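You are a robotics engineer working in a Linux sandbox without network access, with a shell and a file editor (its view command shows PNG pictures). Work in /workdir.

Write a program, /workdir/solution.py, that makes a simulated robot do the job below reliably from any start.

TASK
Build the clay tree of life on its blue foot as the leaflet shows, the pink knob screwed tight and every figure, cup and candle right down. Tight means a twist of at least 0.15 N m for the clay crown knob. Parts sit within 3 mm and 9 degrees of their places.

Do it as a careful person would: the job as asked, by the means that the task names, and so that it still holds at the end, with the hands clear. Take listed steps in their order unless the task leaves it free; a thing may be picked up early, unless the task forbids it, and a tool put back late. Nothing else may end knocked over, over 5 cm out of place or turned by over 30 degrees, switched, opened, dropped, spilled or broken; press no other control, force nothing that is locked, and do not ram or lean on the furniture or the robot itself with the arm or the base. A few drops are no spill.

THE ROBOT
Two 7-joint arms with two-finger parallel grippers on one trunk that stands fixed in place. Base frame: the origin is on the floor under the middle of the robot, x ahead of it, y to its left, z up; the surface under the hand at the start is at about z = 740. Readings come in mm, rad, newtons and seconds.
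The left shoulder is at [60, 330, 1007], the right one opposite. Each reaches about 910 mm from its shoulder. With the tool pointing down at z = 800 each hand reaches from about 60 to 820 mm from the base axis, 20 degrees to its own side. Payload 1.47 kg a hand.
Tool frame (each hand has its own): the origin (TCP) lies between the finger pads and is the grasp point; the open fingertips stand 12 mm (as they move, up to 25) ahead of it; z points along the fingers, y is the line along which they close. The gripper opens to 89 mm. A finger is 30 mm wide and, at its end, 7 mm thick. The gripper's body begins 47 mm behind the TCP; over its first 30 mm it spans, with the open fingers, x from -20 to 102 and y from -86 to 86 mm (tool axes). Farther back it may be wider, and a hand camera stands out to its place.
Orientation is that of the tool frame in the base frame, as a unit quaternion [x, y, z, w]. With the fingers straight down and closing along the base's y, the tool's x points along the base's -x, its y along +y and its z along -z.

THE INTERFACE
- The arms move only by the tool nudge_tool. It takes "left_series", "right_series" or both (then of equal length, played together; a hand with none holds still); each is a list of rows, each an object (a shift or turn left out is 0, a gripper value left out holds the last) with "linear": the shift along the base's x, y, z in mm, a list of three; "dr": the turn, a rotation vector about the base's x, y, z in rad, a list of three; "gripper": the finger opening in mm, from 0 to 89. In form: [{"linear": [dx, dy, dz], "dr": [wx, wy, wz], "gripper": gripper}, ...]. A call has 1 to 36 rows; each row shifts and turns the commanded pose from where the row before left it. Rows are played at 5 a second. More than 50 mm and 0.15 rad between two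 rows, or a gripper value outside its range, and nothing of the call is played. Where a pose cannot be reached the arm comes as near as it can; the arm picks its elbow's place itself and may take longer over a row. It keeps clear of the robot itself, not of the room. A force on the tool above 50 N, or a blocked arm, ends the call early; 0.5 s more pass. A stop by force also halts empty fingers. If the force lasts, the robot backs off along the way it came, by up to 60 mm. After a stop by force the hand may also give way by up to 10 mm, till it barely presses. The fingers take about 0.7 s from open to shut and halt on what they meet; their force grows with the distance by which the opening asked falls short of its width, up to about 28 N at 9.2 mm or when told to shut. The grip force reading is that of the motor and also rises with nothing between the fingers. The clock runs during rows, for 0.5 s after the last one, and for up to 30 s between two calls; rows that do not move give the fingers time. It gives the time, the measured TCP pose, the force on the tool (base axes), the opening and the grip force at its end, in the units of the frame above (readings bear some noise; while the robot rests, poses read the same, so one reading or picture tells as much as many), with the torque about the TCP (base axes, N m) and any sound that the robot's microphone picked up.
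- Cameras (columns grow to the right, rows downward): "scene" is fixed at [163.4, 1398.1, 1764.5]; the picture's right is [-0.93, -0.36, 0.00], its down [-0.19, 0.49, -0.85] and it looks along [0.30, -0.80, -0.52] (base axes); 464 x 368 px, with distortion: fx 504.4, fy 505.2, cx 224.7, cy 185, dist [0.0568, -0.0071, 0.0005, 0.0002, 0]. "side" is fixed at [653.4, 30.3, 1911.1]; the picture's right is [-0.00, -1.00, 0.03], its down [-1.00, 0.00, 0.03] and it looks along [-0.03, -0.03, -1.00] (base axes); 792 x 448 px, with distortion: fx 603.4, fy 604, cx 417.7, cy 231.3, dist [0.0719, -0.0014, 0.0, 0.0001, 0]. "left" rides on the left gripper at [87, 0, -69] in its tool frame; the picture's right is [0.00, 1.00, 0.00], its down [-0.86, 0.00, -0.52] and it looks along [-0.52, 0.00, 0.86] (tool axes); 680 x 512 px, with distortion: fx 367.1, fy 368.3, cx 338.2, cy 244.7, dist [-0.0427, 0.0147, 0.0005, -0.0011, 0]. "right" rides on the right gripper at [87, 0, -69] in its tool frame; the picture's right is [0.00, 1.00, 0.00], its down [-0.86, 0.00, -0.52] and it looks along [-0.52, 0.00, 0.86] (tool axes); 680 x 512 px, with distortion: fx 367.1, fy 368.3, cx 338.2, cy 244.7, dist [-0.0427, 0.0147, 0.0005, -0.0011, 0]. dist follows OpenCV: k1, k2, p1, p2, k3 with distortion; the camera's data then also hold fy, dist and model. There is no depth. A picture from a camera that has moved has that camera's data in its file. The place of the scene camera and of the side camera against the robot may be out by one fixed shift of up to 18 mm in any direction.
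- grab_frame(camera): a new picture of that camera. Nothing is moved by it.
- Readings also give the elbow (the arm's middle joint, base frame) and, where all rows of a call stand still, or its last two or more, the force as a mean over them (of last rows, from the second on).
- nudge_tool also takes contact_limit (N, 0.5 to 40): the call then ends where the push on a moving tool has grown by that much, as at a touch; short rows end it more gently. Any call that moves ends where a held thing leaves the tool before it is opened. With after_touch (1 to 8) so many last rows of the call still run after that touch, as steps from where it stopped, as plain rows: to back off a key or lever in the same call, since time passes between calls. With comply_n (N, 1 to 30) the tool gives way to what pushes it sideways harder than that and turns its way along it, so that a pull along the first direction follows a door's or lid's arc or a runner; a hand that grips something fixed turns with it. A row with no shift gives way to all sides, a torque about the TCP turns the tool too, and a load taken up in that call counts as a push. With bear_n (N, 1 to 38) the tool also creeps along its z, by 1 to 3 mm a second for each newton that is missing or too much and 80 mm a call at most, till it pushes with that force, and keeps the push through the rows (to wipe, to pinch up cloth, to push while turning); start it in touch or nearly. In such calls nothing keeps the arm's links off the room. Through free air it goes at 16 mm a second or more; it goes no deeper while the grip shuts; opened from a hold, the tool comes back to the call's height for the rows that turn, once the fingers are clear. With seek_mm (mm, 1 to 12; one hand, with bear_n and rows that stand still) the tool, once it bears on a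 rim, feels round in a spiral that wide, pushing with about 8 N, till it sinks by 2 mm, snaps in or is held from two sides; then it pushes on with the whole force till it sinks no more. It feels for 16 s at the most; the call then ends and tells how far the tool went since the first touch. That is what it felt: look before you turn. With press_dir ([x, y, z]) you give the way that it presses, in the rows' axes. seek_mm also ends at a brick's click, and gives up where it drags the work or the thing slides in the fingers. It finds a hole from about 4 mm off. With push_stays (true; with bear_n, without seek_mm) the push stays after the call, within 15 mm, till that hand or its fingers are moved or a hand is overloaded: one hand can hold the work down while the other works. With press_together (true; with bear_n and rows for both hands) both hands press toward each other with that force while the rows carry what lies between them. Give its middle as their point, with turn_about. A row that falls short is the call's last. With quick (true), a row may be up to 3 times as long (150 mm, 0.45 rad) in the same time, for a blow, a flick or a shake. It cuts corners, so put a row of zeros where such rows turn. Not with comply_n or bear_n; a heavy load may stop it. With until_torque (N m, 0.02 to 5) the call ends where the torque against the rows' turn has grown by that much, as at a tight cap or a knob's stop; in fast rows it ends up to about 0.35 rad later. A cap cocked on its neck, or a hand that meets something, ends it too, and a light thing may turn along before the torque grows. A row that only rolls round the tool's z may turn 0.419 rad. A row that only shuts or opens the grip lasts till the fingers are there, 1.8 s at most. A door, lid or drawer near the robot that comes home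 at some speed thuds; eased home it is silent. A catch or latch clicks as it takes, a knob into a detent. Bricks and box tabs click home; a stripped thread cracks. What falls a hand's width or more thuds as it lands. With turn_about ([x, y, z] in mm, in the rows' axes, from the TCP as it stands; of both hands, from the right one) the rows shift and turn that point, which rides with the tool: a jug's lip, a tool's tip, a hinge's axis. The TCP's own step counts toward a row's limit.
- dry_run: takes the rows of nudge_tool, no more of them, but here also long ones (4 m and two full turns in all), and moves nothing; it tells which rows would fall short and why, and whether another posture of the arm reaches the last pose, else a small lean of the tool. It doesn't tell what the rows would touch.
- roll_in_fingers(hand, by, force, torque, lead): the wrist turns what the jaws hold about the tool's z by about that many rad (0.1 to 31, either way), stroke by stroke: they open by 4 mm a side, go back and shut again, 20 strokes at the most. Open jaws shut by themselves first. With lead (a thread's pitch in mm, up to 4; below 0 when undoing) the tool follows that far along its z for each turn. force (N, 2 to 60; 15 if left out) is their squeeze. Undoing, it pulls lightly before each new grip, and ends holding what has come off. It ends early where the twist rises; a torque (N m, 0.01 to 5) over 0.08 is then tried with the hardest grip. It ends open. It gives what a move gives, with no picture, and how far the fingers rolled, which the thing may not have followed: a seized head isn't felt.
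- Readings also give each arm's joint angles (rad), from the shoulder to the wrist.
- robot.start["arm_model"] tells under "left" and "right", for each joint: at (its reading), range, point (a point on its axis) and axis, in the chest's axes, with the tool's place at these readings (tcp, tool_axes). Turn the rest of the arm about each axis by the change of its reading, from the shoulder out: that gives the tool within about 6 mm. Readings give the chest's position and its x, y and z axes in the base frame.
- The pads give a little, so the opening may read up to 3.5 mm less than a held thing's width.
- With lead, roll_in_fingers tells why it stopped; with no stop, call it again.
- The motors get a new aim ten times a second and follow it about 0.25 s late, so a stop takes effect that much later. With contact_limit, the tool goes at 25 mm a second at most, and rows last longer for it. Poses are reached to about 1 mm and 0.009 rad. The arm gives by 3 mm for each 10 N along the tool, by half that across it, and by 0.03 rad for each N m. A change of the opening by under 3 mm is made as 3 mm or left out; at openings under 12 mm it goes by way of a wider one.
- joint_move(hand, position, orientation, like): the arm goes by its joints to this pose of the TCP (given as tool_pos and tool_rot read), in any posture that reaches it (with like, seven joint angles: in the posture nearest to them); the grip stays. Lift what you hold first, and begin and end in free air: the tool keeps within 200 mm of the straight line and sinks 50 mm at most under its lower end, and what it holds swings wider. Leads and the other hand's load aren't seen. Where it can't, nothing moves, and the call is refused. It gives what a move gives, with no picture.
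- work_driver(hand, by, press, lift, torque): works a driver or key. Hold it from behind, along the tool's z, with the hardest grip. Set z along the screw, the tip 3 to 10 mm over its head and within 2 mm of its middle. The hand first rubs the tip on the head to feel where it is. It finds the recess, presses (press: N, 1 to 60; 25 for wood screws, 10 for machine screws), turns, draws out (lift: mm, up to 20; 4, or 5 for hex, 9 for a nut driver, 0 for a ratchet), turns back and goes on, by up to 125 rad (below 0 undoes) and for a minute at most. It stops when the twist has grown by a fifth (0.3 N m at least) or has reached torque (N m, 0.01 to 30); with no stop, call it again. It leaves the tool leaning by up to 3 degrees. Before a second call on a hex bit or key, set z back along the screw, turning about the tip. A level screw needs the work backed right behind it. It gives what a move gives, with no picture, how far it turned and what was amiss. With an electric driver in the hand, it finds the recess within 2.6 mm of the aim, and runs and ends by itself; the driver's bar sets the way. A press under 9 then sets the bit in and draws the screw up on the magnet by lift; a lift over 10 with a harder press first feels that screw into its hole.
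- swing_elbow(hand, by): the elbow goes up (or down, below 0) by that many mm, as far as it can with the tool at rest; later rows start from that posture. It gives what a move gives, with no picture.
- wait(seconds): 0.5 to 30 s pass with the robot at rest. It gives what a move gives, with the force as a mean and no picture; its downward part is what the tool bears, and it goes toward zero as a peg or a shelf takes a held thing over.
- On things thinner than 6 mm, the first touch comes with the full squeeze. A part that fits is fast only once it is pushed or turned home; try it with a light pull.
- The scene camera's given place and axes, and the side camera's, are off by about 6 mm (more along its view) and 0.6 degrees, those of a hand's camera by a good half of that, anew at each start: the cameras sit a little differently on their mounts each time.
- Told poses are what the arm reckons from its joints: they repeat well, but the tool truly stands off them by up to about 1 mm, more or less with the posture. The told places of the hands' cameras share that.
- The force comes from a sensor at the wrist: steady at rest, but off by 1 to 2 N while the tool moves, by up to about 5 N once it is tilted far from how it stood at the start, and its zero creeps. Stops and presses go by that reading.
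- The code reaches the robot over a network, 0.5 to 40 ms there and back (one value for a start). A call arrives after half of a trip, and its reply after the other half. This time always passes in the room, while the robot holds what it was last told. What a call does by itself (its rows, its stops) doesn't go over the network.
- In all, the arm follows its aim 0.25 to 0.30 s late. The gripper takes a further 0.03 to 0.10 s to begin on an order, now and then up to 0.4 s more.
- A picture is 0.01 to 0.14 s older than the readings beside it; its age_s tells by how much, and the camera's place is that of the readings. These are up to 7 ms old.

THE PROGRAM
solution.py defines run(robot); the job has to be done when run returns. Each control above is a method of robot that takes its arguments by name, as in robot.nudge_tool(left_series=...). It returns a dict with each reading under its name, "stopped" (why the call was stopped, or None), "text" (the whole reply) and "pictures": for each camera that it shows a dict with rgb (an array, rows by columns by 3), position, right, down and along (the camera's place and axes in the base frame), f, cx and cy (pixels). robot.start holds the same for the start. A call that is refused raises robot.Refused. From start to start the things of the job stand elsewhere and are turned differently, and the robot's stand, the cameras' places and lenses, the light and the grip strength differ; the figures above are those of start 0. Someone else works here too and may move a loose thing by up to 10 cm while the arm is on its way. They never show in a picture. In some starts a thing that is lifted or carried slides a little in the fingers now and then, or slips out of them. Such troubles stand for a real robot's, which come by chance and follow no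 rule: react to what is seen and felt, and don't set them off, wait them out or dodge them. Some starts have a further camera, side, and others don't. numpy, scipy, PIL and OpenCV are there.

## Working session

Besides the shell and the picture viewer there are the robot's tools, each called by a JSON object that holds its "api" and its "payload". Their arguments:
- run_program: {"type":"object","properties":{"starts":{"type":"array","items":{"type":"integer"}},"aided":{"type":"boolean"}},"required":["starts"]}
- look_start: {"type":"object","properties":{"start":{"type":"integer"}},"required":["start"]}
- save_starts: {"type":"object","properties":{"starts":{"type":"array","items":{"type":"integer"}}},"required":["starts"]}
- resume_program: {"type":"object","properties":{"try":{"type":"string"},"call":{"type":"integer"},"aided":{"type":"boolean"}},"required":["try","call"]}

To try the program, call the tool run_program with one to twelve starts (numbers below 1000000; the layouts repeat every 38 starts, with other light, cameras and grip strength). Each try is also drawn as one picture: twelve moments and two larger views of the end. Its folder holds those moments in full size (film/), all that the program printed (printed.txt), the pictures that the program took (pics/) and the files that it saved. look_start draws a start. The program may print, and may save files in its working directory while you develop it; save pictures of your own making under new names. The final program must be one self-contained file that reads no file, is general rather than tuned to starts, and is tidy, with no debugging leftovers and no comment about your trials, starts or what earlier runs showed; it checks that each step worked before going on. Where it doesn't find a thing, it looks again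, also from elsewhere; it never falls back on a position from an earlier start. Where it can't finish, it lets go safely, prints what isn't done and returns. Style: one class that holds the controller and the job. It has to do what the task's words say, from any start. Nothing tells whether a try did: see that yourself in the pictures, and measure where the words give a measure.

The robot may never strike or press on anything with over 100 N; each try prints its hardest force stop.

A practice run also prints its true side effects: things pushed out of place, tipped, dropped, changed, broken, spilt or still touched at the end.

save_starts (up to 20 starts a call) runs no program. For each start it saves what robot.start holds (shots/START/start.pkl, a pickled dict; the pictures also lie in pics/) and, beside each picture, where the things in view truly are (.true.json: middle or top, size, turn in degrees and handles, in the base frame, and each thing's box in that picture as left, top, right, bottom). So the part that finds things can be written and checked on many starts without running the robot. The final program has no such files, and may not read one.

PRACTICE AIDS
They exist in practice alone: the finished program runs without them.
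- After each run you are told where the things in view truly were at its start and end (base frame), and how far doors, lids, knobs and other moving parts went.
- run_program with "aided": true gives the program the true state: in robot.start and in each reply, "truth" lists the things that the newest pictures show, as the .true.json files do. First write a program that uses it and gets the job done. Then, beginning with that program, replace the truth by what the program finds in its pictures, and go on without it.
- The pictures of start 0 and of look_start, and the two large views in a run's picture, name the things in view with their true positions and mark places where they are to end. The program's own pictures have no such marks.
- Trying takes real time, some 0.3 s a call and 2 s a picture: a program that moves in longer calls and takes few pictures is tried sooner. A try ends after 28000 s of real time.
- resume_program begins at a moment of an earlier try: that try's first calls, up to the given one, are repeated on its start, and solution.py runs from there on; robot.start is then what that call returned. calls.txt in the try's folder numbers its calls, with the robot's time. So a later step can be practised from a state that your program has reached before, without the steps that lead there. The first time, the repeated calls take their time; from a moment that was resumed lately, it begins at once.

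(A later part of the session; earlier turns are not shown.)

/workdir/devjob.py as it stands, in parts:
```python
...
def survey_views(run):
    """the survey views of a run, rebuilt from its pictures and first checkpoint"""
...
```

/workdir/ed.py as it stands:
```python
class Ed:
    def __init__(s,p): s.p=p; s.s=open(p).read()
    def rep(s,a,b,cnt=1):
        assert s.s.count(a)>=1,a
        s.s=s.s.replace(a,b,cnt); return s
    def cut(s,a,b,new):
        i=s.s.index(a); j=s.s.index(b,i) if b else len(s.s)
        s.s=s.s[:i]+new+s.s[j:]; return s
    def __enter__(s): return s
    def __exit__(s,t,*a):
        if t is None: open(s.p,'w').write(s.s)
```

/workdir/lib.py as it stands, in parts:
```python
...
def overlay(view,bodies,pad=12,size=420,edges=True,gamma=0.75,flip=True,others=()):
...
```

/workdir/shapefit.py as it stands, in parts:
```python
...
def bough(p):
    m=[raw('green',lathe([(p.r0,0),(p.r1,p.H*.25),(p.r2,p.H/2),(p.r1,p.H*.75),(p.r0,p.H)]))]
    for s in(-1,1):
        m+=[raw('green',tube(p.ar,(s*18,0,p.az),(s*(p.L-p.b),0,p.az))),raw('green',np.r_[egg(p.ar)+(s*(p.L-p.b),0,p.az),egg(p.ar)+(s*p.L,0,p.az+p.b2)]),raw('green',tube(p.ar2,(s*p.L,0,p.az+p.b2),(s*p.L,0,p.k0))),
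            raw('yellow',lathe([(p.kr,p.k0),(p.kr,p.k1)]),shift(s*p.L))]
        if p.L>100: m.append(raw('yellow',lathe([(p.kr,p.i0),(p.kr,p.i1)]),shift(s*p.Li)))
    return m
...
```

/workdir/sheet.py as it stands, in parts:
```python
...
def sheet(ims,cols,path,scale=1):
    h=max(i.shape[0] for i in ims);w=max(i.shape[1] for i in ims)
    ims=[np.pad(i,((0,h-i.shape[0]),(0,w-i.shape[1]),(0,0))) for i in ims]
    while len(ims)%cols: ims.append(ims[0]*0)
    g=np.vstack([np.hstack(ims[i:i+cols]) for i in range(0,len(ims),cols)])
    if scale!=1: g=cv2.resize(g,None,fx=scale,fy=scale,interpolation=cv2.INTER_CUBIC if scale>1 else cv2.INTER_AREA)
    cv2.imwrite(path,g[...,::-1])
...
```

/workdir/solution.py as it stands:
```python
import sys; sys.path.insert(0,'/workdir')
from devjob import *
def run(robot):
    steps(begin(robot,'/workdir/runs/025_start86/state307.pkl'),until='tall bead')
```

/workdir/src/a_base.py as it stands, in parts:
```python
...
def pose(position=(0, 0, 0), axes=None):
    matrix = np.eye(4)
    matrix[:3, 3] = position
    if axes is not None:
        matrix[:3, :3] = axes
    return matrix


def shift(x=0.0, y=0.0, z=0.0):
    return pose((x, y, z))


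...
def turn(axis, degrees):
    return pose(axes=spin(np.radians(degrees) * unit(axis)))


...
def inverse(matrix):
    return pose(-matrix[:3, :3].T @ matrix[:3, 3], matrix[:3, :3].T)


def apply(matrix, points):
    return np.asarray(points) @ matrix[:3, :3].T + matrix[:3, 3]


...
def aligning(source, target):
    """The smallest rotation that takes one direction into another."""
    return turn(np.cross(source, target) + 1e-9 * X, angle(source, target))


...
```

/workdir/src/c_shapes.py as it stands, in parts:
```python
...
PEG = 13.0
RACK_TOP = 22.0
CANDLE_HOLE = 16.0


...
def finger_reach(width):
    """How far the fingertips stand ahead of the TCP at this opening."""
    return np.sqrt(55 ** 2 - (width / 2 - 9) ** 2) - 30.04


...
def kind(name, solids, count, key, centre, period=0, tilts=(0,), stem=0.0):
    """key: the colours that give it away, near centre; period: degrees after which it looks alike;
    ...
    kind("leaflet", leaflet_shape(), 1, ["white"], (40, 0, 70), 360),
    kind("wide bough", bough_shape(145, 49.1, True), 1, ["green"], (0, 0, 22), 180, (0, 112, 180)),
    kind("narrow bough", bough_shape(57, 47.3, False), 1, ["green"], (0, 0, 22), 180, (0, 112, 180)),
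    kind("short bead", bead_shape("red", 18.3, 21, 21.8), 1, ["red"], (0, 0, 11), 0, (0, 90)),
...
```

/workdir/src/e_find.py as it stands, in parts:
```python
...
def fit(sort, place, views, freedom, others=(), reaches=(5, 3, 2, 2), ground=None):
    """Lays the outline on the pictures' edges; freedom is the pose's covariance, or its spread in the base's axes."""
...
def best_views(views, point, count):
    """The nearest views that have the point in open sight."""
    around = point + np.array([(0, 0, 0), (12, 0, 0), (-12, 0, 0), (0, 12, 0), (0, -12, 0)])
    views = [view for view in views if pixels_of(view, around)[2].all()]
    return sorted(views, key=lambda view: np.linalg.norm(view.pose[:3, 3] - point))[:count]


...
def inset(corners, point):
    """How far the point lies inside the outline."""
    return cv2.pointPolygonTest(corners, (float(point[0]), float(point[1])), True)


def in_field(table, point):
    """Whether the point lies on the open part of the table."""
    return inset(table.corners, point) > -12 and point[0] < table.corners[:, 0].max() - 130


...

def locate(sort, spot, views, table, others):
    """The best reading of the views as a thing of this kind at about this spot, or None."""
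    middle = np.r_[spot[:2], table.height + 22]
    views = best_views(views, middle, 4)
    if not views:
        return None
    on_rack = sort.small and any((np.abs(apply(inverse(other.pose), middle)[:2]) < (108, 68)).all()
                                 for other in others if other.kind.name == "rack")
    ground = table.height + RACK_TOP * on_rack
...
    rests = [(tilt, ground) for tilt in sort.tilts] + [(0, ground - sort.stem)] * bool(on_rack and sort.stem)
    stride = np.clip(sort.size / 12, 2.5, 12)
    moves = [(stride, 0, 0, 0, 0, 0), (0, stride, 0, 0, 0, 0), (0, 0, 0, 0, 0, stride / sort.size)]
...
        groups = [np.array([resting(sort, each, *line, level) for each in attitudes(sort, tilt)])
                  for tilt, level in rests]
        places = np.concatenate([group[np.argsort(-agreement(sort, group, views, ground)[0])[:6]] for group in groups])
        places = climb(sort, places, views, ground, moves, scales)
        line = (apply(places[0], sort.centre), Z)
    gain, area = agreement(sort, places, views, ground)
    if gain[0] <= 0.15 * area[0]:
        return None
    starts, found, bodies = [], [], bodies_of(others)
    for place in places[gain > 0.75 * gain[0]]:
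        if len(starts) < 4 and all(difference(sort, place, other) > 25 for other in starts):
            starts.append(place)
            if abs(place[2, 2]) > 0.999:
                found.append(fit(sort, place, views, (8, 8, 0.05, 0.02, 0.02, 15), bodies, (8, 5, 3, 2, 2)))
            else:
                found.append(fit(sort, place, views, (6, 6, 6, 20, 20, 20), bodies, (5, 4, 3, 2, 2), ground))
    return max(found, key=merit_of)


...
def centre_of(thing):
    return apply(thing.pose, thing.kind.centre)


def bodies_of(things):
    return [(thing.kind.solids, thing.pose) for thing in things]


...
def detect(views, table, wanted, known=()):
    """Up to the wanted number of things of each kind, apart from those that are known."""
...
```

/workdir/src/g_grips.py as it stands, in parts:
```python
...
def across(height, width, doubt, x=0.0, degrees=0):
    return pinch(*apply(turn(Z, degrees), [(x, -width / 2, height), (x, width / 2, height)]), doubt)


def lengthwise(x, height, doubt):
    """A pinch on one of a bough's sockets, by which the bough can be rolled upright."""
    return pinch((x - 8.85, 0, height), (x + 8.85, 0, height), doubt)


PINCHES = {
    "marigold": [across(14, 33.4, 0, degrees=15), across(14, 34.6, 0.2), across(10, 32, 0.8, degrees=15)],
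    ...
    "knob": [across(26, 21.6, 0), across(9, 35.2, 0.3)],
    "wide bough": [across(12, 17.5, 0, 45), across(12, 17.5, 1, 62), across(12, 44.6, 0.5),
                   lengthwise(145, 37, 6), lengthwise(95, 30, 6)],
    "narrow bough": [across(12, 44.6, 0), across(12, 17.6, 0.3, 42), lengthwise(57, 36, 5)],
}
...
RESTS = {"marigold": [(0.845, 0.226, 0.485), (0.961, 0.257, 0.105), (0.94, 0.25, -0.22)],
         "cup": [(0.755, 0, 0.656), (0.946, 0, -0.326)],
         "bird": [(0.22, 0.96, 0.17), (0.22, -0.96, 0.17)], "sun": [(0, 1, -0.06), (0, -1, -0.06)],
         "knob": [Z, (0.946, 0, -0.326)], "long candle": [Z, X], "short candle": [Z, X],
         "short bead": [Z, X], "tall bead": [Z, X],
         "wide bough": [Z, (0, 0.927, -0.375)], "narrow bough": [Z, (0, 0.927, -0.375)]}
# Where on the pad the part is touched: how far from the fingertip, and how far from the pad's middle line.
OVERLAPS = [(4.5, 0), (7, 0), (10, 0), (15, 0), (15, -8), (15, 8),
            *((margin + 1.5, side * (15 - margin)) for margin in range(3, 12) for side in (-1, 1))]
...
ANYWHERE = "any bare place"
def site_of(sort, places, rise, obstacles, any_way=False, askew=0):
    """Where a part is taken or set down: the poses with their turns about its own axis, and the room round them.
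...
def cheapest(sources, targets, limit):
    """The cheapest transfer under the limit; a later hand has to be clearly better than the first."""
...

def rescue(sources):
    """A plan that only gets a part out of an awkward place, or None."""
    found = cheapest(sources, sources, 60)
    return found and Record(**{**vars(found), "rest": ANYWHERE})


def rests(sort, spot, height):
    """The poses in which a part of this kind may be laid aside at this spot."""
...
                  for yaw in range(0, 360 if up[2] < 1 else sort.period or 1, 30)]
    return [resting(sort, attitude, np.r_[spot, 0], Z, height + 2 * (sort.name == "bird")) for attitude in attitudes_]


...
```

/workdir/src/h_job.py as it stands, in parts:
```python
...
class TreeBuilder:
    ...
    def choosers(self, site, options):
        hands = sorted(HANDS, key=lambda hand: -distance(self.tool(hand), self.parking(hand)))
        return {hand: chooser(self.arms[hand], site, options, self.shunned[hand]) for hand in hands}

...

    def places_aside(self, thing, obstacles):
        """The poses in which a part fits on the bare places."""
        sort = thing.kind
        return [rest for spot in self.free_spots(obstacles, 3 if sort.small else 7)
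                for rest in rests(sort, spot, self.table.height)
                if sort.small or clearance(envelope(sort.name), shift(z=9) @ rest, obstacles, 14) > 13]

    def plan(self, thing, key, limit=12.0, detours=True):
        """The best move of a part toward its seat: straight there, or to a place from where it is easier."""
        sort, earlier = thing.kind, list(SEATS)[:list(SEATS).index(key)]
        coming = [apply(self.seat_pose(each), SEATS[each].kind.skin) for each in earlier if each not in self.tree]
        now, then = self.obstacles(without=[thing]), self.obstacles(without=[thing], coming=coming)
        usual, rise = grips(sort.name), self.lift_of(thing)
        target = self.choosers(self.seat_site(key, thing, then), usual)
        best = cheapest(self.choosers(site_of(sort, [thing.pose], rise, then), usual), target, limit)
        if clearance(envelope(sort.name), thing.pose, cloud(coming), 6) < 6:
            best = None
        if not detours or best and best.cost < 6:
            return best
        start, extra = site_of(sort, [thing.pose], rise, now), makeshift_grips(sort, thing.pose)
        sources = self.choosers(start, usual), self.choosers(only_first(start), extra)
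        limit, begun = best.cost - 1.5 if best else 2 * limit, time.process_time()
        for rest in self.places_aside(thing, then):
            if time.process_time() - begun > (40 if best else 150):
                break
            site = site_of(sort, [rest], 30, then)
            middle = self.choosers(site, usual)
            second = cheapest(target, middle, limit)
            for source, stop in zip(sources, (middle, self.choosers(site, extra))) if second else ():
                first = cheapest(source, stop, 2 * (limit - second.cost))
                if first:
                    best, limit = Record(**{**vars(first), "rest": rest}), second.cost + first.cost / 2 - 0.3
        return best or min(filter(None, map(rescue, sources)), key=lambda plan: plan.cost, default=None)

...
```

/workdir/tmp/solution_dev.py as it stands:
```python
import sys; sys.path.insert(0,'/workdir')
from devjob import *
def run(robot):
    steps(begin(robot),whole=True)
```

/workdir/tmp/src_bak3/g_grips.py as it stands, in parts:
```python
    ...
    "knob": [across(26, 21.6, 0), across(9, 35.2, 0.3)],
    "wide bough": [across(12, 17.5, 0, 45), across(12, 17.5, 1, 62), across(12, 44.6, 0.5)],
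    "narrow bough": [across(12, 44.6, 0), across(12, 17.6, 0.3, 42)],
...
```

View /workdir/tmp/a.png

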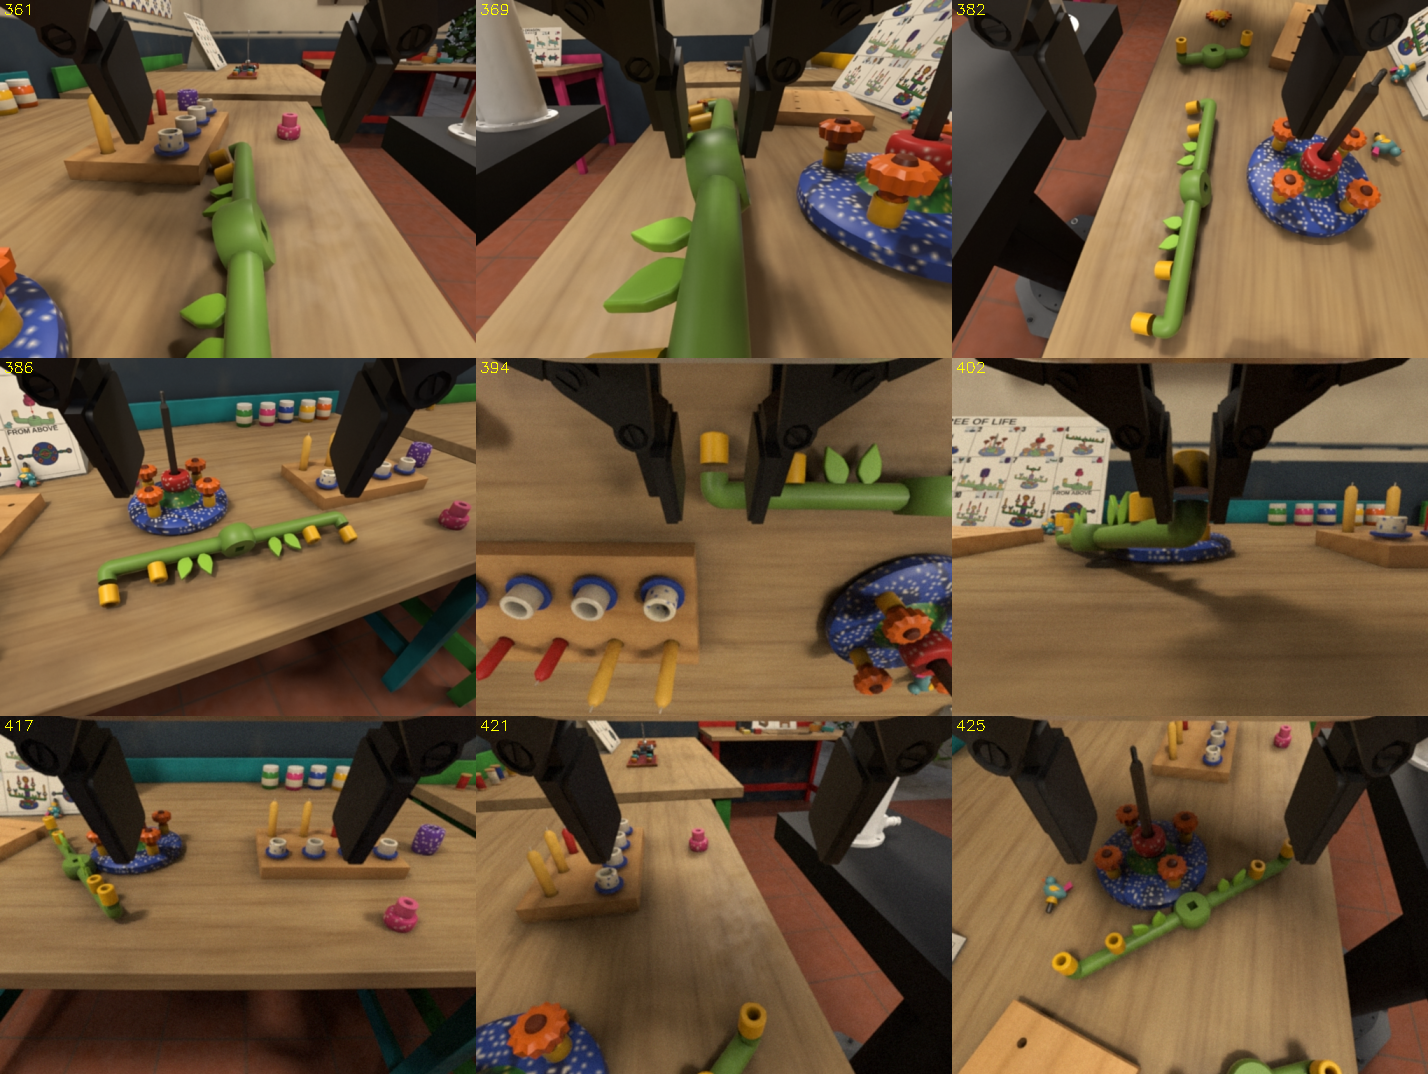

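```bash
cd /workdir && python3 - <<'E'
from ed import Ed
with Ed('src/c_shapes.py') as e:
    e.rep('True), 1, ["green"], (0, 0, 22), 180, (0, 112, 180)),','True), 1, ["green"], (0, 0, 22), 180, (0, 112)),')
    e.rep('False), 1, ["green"], (0, 0, 22), 180, (0, 112, 180)),','False), 1, ["green"], (0, 0, 22), 180, (0, 112)),')
    e.rep("RACK_TOP = 22.0\n","RACK_TOP = 22.0\nFOOT_TOP = 19.7\n")
with Ed('src/g_grips.py') as e:
    e.cut("def lengthwise(","PINCHES = {","")
    e.rep('''across(12, 44.6, 0.5),
                   lengthwise(145, 37, 6), lengthwise(95, 30, 6)],''','''across(12, 44.6, 0.5)],''')
    e.rep(''', lengthwise(57, 36, 5)],''','''],''')
    e.rep('''[Z, X],
         "wide bough": [Z, (0, 0.927, -0.375)], "narrow bough": [Z, (0, 0.927, -0.375)]}
''','''[Z, X], "wide bough": [Z], "narrow bough": [Z]}
# A bough that has fallen over is held by the flat faces of its hub; let go at this lean, it settles on its base.
HUB_GRIPS = [Record(tool=turn(Z, tilt) @ shift(0, 4, 12) @ turn(X, -90) @ turn(Z, flip) @ DOWN
                    @ shift(z=-finger_reach(24)), width=24, axial=False, makeshift=False, cost=0)
             for tilt in range(-40, 41, 10) for flip in (0, 180)]
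SETTLING = (0, 0.53, 0.848)
''')
    e.rep('''def rests(sort, spot, height):
    """The poses in which a part of this kind may be laid aside at this spot."""
    attitudes_ = [turn(Z, yaw) @ aligning(up, Z) for up in RESTS[sort.name]
''','''def rests(sort, ups, spot, height):
    """The poses in which a part of this kind is at this spot, with one of these directions pointing up."""
    attitudes_ = [turn(Z, yaw) @ aligning(up, Z) for up in ups
''')
    e.rep('''def rescue(sources):''','''def leading_to(plan, rest):
    return plan and Record(**{**vars(plan), "rest": rest})


def rescue(sources):''')
    e.rep('''    found = cheapest(sources, sources, 60)
    return found and Record(**{**vars(found), "rest": ANYWHERE})
''','''    return leading_to(cheapest(sources, sources, 60), ANYWHERE)
''')
with Ed('src/h_job.py') as e:
    e.rep("def places_aside(self, thing, obstacles):","def places_aside(self, thing, obstacles, ups=None):")
    e.rep("rests(sort, spot, self.table.height)","rests(sort, ups or RESTS[sort.name], spot, self.table.height)")
    e.rep('''    def plan(self, thing, key''','''    def righting(self, bough, obstacles):
        """A plan that rolls a fallen bough back onto its base, or None."""
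        sources, best = self.choosers(site_of(bough.kind, [bough.pose], 30, obstacles), HUB_GRIPS), None
        for rest in self.places_aside(bough, obstacles, [SETTLING]):
            targets = self.choosers(site_of(bough.kind, [rest], 30, obstacles), HUB_GRIPS)
            best = leading_to(cheapest(sources, targets, best.cost - 0.3 if best else 30), rest) or best
        return best

    def plan(self, thing, key''')
    e.rep('''        if not detours or best and best.cost < 6:
            return best
''','''        if not detours or best and best.cost < 6:
            return best
        if not sort.small and thing.pose[2, 2] < 0.6 and (righting := self.righting(thing, now)):
            return righting
''')
    e.rep('''best, limit = Record(**{**vars(first), "rest": rest}), second''','''best, limit = leading_to(first, rest), second''')
with Ed('src/e_find.py') as e:
    e.rep('''def locate(sort''','''def step_under(point, others):
    """How far the rack or the foot under this point stands above the table."""
    for other in others:
        x, y, _ = np.abs(apply(inverse(other.pose), point))
        if other.kind.name == "rack" and x < 108 and y < 68:
            return RACK_TOP
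        if other.kind.name == "foot" and np.hypot(x, y) < 72:
            return FOOT_TOP
    return 0


def locate(sort''')
    e.cut("    on_rack = sort.small","    line = (views[0]","""    step = step_under(middle, others) * sort.small
    ground, in_hole = table.height + step, step == RACK_TOP and sort.stem > 0
""")
    e.rep("[(0, ground - sort.stem)] * bool(on_rack and sort.stem)","[(0, ground - sort.stem)] * in_hole")
    e.rep('''            if abs(place[2, 2]) > 0.999:
                found.append(fit(sort, place, views, (8, 8, 0.05, 0.02, 0.02, 15), bodies, (8, 5, 3, 2, 2)))
            else:
''','''            standing = abs(place[2, 2]) > 0.999
            if standing:
                found.append(fit(sort, place, views, (8, 8, 0.05, 0.02, 0.02, 15), bodies, (8, 5, 3, 2, 2)))
            if not standing or "bough" in sort.name and found[-1].edges < 0.5:
''')
E
python3 t41.py; sed -n '/def locate/,/^def remeasure/p' src/e_find.py; python3 --version; grep -n "def aligning" -A8 src/a_base.py
```

```text
  forget wide bough [430.6 -54.4 739.8]
def locate(sort, spot, views, table, others):
    """The best reading of the views as a thing of this kind at about this spot, or None."""
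    middle = np.r_[spot[:2], table.height + 22]
    views = best_views(views, middle, 4)
    if not views:
        return None
    step = step_under(middle, others) * sort.small
    ground, in_hole = table.height + step, step == RACK_TOP and sort.stem > 0
    line = (views[0].pose[:3, 3], sight_line(sort, views[0], middle)) if sort.small else (middle, Z)
    rests = [(tilt, ground) for tilt in sort.tilts] + [(0, ground - sort.stem)] * in_hole
    stride = np.clip(sort.size / 12, 2.5, 12)
    moves = [(stride, 0, 0, 0, 0, 0), (0, stride, 0, 0, 0, 0), (0, 0, 0, 0, 0, stride / sort.size)]
    for scales in [(3, 2, 2, 1, 1, 0.5, 0.5)] if sort.small else [(6, 4, 4, 2, 2, 2, 1), (2, 1, 1, 1, 0.5)]:
        groups = [np.array([resting(sort, each, *line, level) for each in attitudes(sort, tilt)])
                  for tilt, level in rests]
        places = np.concatenate([group[np.argsort(-agreement(sort, group, views, ground)[0])[:6]] for group in groups])
        places = climb(sort, places, views, ground, moves, scales)
        line = (apply(places[0], sort.centre), Z)
    gain, area = agreement(sort, places, views, ground)
    if gain[0] <= 0.15 * area[0]:
        return None
    starts, found, bodies = [], [], bodies_of(others)
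    for place in places[gain > 0.75 * gain[0]]:
        if len(starts) < 4 and all(difference(sort, place, other) > 25 for other in starts):
            starts.append(place)
            standing = abs(place[2, 2]) > 0.999
            if standing:
                found.append(fit(sort, place, views, (8, 8, 0.05, 0.02, 0.02, 15), bodies, (8, 5, 3, 2, 2)))
            if not standing or "bough" in sort.name and found[-1].edges < 0.5:
                found.append(fit(sort, place, views, (6, 6, 6, 20, 20, 20), bodies, (5, 4, 3, 2, 2), ground))
    return max(found, key=merit_of)


def remeasure(thing, views, table, others):
Python 3.13.15
79:def aligning(source, target):
80-    """The smallest rotation that takes one direction into another."""
81-    return turn(np.cross(source, target) + 1e-9 * X, angle(source, target))
82-
83-
84-def blend(start, end, share):
85-    return pose(start[:3, 3] + share * (end[:3, 3] - start[:3, 3]),
86-                spin(share * rotation_between(start, end)) @ start[:3, :3])
87-Traceback (most recent call last):
  File "/workdir/t41.py", line 15, in <module>
    V=views_of(b,'025_start86',nums); t0=time.time(); F=detect(V,b.table,b.missing(),b.things)
                                                        ~~~~~~^^^^^^^^^^^^^^^^^^^^^^^^^^^^^^^^
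  File "/workdir/src/e_find.py", line 391, in detect
    readings = [locate(sort, spot, views, table, things)
                ~~~~~~^^^^^^^^^^^^^^^^^^^^^^^^^^^^^^^^^^
  File "/workdir/src/e_find.py", line 257, in locate
    rests = [(tilt, ground) for tilt in sort.tilts] + [(0, ground - sort.stem)] * in_hole
                                                      ~~~~~~~~~~~~~~~~~~~~~~~~~~^~~~~~~~~
TypeError: can't multiply sequence by non-int of type 'numpy.bool'
```

View /workdir/tmp/a.png

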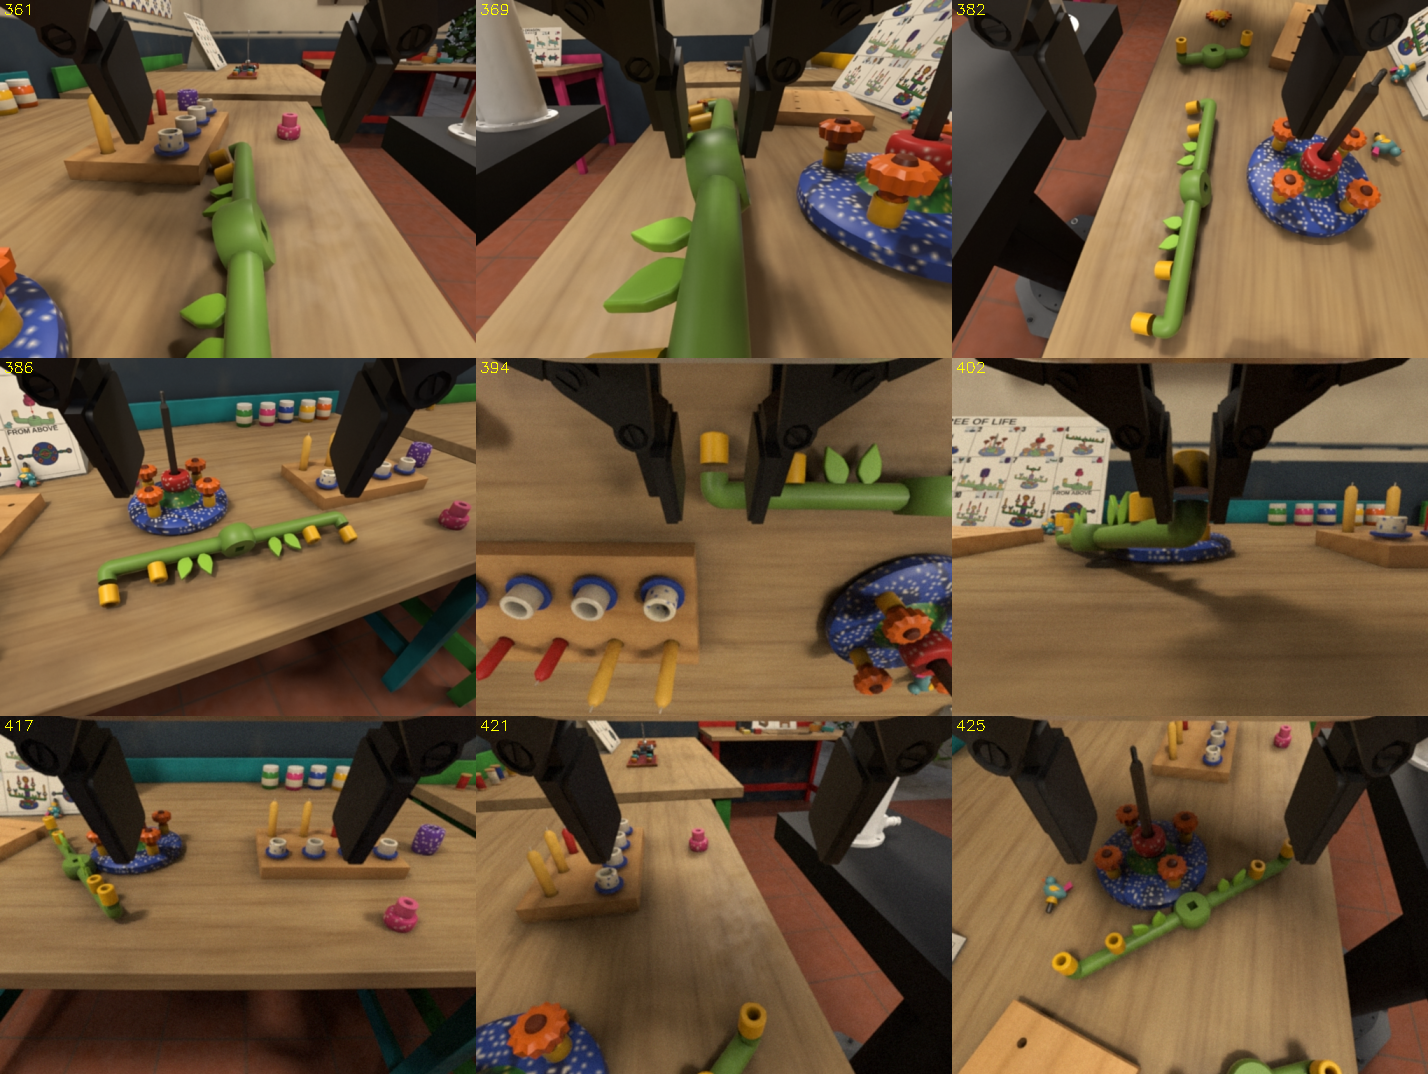

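```bash
cd /workdir && python3 - <<'E'
from ed import Ed
with Ed('src/e_find.py') as e:
    e.rep("ground, in_hole = table.height + step, step == RACK_TOP and sort.stem > 0\n","ground = table.height + step\n")
    e.rep("[(0, ground - sort.stem)] * in_hole","[(0, ground - sort.stem)] * bool(step == RACK_TOP and sort.stem)")
E
python3 t41.py
```

```text
  forget wide bough [430.6 -54.4 739.8]
[('wide bough', array([402.3, -57.6, 768.2]), 113.5, np.float64(0.89), np.float64(0.84))] 1.6739885807037354
[('wide bough', array([402.2, -57.1, 768.1]), 113.1, np.float64(0.87), np.float64(0.88))] 1.152527093887329
[('wide bough', array([402.4, -57. , 767.9]), 113.4, np.float64(0.9), np.float64(0.82))] 0.9429850578308105
 plan left w24 pick 23/10 o81 place 58/6 c2.6 REST [394.3   6.  749.9] t32
1.0033955574035645 [ 0.  28.9 12. ]
```

View /workdir/tmp/a.png

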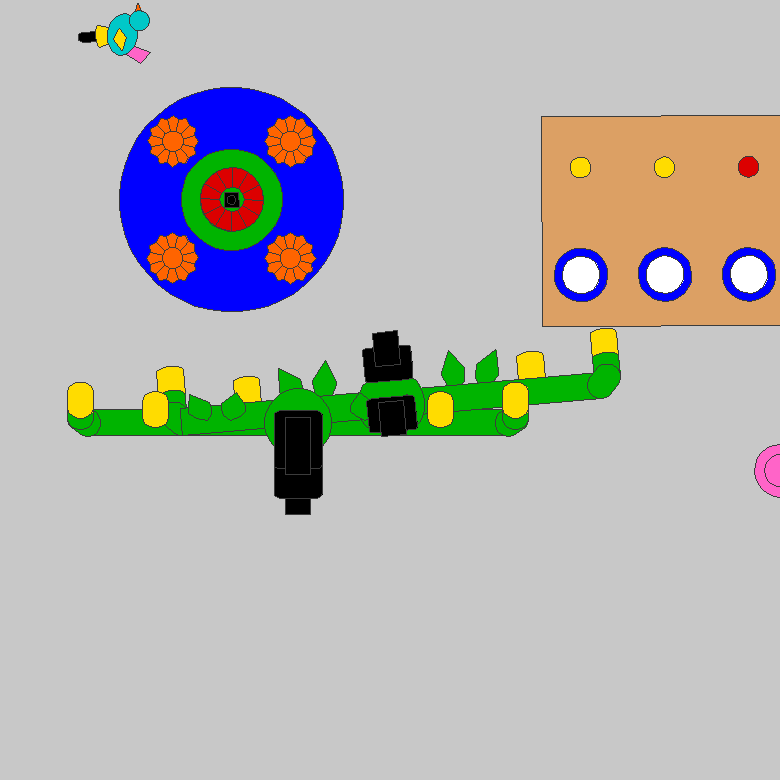

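```bash
cd /workdir && sed -i "s/until='tall bead'/until='left bird'/" solution.py
```

```text
(no output)
```

{"api": "resume_program", "payload": {"try": "025_start86", "call": 307}}

```text
start 86: the program ran to its end; ended at 585 s after 121 calls; force stops 0; side effects: none; picture: runs/027_start86/film.png
truly, at the start (base frame, mm): short trunk bead middle [517.0, -93.0, 751.0], turned 113.0 degrees; wide clay bough middle [369.0, -56.0, 765.0], turned -80.0 degrees; tall trunk bead middle [558.0, -456.0, 762.0], turned -153.0 degrees; narrow clay bough middle [402.0, 284.0, 764.0], turned 22.0 degrees; clay marigold middle [766.0, 75.0, 759.0], turned -179.0 degrees; clay candle cup middle [499.0, -183.0, 767.0], turned -90.0 degrees; long candle middle [571.0, -183.0, 783.0], turned -90.0 degrees; clay marigold middle [620.0, 204.0, 759.0], turned -64.0 degrees; clay candle cup middle [499.0, -239.0, 767.0], turned -90.0 degrees; long candle middle [571.0, -239.0, 783.0], turned -90.0 degrees; clay marigold middle [478.0, 555.0, 759.0], turned -75.0 degrees; clay candle cup middle [499.0, -295.0, 767.0], turned -90.0 degrees; short candle middle [571.0, -295.0, 773.0], turned -90.0 degrees; clay marigold middle [464.0, 377.0, 759.0], turned -174.0 degrees; clay candle cup middle [500.0, -351.0, 767.0], turned -90.0 degrees; short candle middle [572.0, -351.0, 773.0], turned -90.0 degrees
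truly, at the end (base frame, mm): short trunk bead middle [549.0, 49.0, 787.0], turned -126.0 degrees; wide clay bough middle [549.0, 49.0, 823.0], turned 90.0 degrees; tall trunk bead middle [558.0, -456.0, 762.0], turned -153.0 degrees; narrow clay bough middle [402.0, 284.0, 764.0], turned 22.0 degrees; clay marigold middle [511.0, 10.0, 782.0], turned -149.0 degrees; clay candle cup middle [499.0, -183.0, 767.0], turned -90.0 degrees; long candle middle [572.0, -183.0, 783.0], turned -90.0 degrees; clay marigold middle [510.0, 88.0, 782.0], turned -149.0 degrees; clay candle cup middle [499.0, -239.0, 767.0], turned -90.0 degrees; long candle middle [572.0, -239.0, 783.0], turned -90.0 degrees; clay marigold middle [588.0, 88.0, 782.0], turned 120.0 degrees; clay candle cup middle [500.0, -295.0, 767.0], turned -90.0 degrees; short candle middle [572.0, -295.0, 773.0], turned -90.0 degrees; clay marigold middle [588.0, 10.0, 782.0], turned -90.0 degrees; clay candle cup middle [500.0, -351.0, 767.0], turned -90.0 degrees; short candle middle [572.0, -351.0, 773.0], turned -90.0 degrees
```

```bash
cd /workdir && ./L | grep -v settled | cut -c1-200
```

```text
/workdir/runs/027_start86
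== m120 call 307 t439 cpu1 wall0 wide bough
 plan right w25 pick 0/9 o47 place 0/10 c0.7 
 plan right w14 pick 0/10 o26 place 0/10 c0.0 
 choose right [430.6 -54.4 739.8] tilt 0
 examine d [-8.2 -1.  -2.3] rot113 e0.89 c0.90 n2
 plan right w24 pick -23/10 o81 place 58/6 c2.7 REST [394.3   6.  749.9] t32
  shut to 24.0 F [0.7 0.4 0. ]
  hold n1 d [-0.2  0.3 -0.2] r [-0.1  0.2 -0.1] e0.70 c0.80 True
  lower left 0.3 off [ 0.3 -0.5] 0:[-1.1 -0.9  3.7]
== m151 call 336 t482 cpu5 wall53 wide bough
 plan right w25 pick 0/9 o47 place 0/10 c0.7 
 plan right w14 pick 0/10 o26 place 0/10 c0.0 
 choose right [394.8   5.5 750.4] tilt 32
 examine d [-16.2  -0.2  -7.4] rot32 e0.90 c0.79 n2
 plan right w17 pick -0/9 o56 place 0/5 c1.2 
  shut to 18.0 F [-0.1 -0.3 -0.3]
  hold n1 d [-0.3 -0.1 -0.4] r [-0.2  2.3  0.2] e0.76 c0.65 True
  hold n1 d [-0.1 -0.1 -0.1] r [ 0.  -0.1  0.1] e0.78 c0.69 True
  lower left 4.2 off [1.  0.8] 89:[0.4 0.8 0.1] 69:[ 0.7  0.3 -0.3] 57:[ 0.3  0.1 -0.6] 34:[ 0.1 -0.6  0.5] 4:[-0.5 -1.   3.1] 4:[-0.7 -1.1  6.5]
  hold n1 d [0.4 0.2 0.6] r [ 0.2 -0.5  0. ] e0.73 c0.66 True
  hold n1 d [-0.1 -0.1 -0.2] r [ 0.1 -0.1  0.1] e0.74 c0.67 True
  hold n2 d [0.2 0.1 4.1] r [-0.   2.1 -0.1] e0.86 c0.44 False
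  lower left -0.4 off [ 0.4 -0.1] 99:[-0.2 -0.8  0. ] 96:[ 0.  -0.6  0.3] 87:[ 0.  -0.5  0.6] 69:[ 0.8 -0.3  0.2] -0:[-0.6 -1.2  3.2]
 seated wide bough d [-0.4 -0.5 -0.2] rot0.5 e0.84 c0.61 a1962 
== m168 call 428 t584 cpu9 wall208 STOP before left bird
```

```bash
cd /workdir && cp tmp/solution_dev.py solution.py && cat > t43.py <<'E'
from devjob import *
for run in sys.argv[1:]:
    b,V=survey_views(run); t0=time.time(); T=detect(V,b.table,{k:v.count for k,v in KINDS.items()})
    new=[(t.kind.name,centre_of(t).round().tolist(),round(t.edges,2)) for t in T if not any(o.kind is t.kind and np.linalg.norm(centre_of(o)-centre_of(t))<6 for o in b.things)]
    print(run,len(T),len(b.things),'new',new,'low',[(t.kind.name,round(t.edges,2)) for t in T if t.edges<.58],round(time.time()-t0),flush=True)
E
export OMP_NUM_THREADS=1 OPENBLAS_NUM_THREADS=1; (python3 t43.py runs/025_* runs/022_* > tmp/o1.txt 2>&1 & python3 t43.py runs/024_* runs/023_* > tmp/o2.txt 2>&1; wait); cat tmp/o1.txt tmp/o2.txt
```

```text
runs/025_start51 24 24 new [] low [] 21
runs/025_start53 24 24 new [] low [] 19
runs/025_start54 24 24 new [] low [] 21
runs/025_start55 24 23 new [('bird', [310.0, 274.0, 751.0], np.float64(0.86))] low [] 19
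runs/025_start56 24 23 new [('bird', [315.0, 457.0, 752.0], np.float64(0.88))] low [] 17
runs/025_start57 24 24 new [('long candle', [351.0, 604.0, 749.0], np.float64(0.82))] low [] 22
runs/025_start59 24 24 new [] low [] 22
runs/025_start86 24 24 new [] low [] 20
runs/022_start38 0 24 new [] low [] 0
runs/022_start40 0 24 new [] low [] 0
runs/022_start46 0 24 new [] low [] 0
runs/022_start47 0 24 new [] low [] 0
runs/024_start39 24 24 new [('long candle', [353.0, 602.0, 747.0], np.float64(0.83))] low [] 19
runs/024_start41 24 24 new [] low [] 21
runs/024_start42 24 24 new [] low [] 20
runs/024_start43 24 24 new [] low [] 22
runs/024_start44 24 24 new [] low [] 18
runs/024_start45 24 24 new [] low [] 22
runs/024_start48 24 24 new [] low [] 20
runs/024_start49 24 24 new [] low [] 19
runs/023_start50 0 24 new [] low [] 0
runs/023_start52 0 24 new [] low [] 0
runs/023_start58 0 24 new [] low [] 0
runs/023_start76 0 24 new [] low [] 0
runs/023_start84 0 24 new [] low [] 0
runs/023_start85 0 24 new [] low [] 0
```

```bash
cd /workdir && cat > t44.py <<'E'
from devjob import *
ims=[]
for run in ('runs/025_start57','runs/024_start39'):
    b,V=survey_views(run); known=[t for t in b.things if t.kind.name!='long candle']
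    for t in detect(V,b.table,{'long candle':4},known):
        print(run,centre_of(t),round(inset(b.table.corners,centre_of(t))),f'e{t.edges:.2f} c{t.colour:.2f} g{t.gain:.0f} a{t.area:.0f}',len(best_views(V,centre_of(t),4)))
        if centre_of(t)[1]>590:
            for v in best_views(V,centre_of(t),3): ims.append(overlay(v,bodies_of([t]),pad=70,size=330))
sheet(ims,4,'tmp/a.png')
E
python3 t44.py
```

```text
runs/025_start57 [351.4 604.1 749. ] -8 e0.82 c0.69 g698 a1018 1
runs/025_start57 [ 493.3 -322.1  785.8] 189 e0.96 c0.90 g557 a618 4
runs/025_start57 [ 485.5 -266.6  785.8] 181 e0.96 c0.91 g537 a587 4
runs/024_start39 [353.2 601.6 746.6] -10 e0.83 c0.81 g820 a1017 1
runs/024_start39 [ 586.1 -265.2  785.6] 286 e0.93 c0.92 g508 a551 4
runs/024_start39 [ 577.2 -320.7  785.6] 277 e0.91 c0.91 g480 a528 4
runs/024_start39 [522.9 603.6 743.2] -12 e0.57 c0.12 g115 a961 4
```

View /workdir/tmp/a.png

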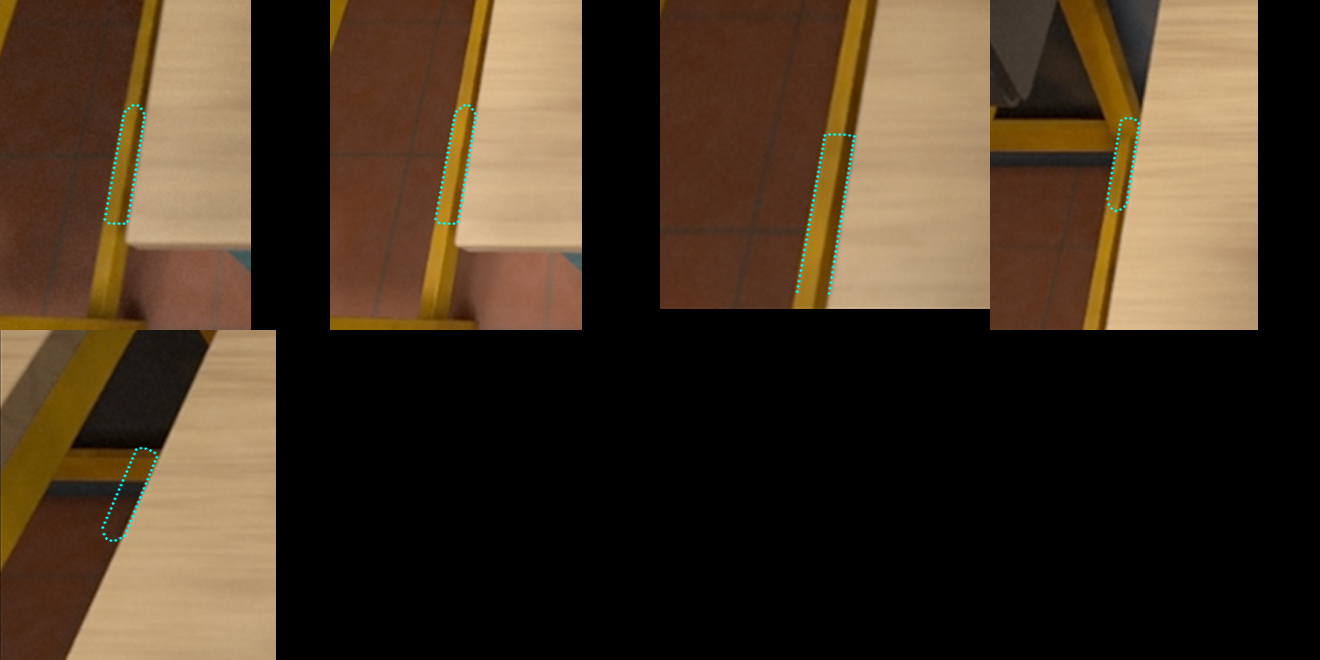

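```bash
cd /workdir && sed -i 's/inset(table.corners, point) > -12 and/inset(table.corners, point) > -3 and/' src/e_find.py && export OMP_NUM_THREADS=1 OPENBLAS_NUM_THREADS=1; (python3 t43.py runs/025_start55 runs/025_start57 > tmp/o1.txt 2>&1 & python3 t43.py runs/024_start39 runs/025_start56 > tmp/o2.txt 2>&1; wait); cat tmp/o1.txt tmp/o2.txt; cat solution.py
```

```text
runs/025_start55 24 23 new [('bird', [310.0, 274.0, 751.0], np.float64(0.86))] low [] 21
runs/025_start57 24 24 new [] low [] 19
runs/024_start39 24 24 new [] low [] 19
runs/025_start56 24 23 new [('bird', [315.0, 457.0, 752.0], np.float64(0.88))] low [] 18
import sys; sys.path.insert(0,'/workdir')
from devjob import *
def run(robot):
    steps(begin(robot),whole=True)
```

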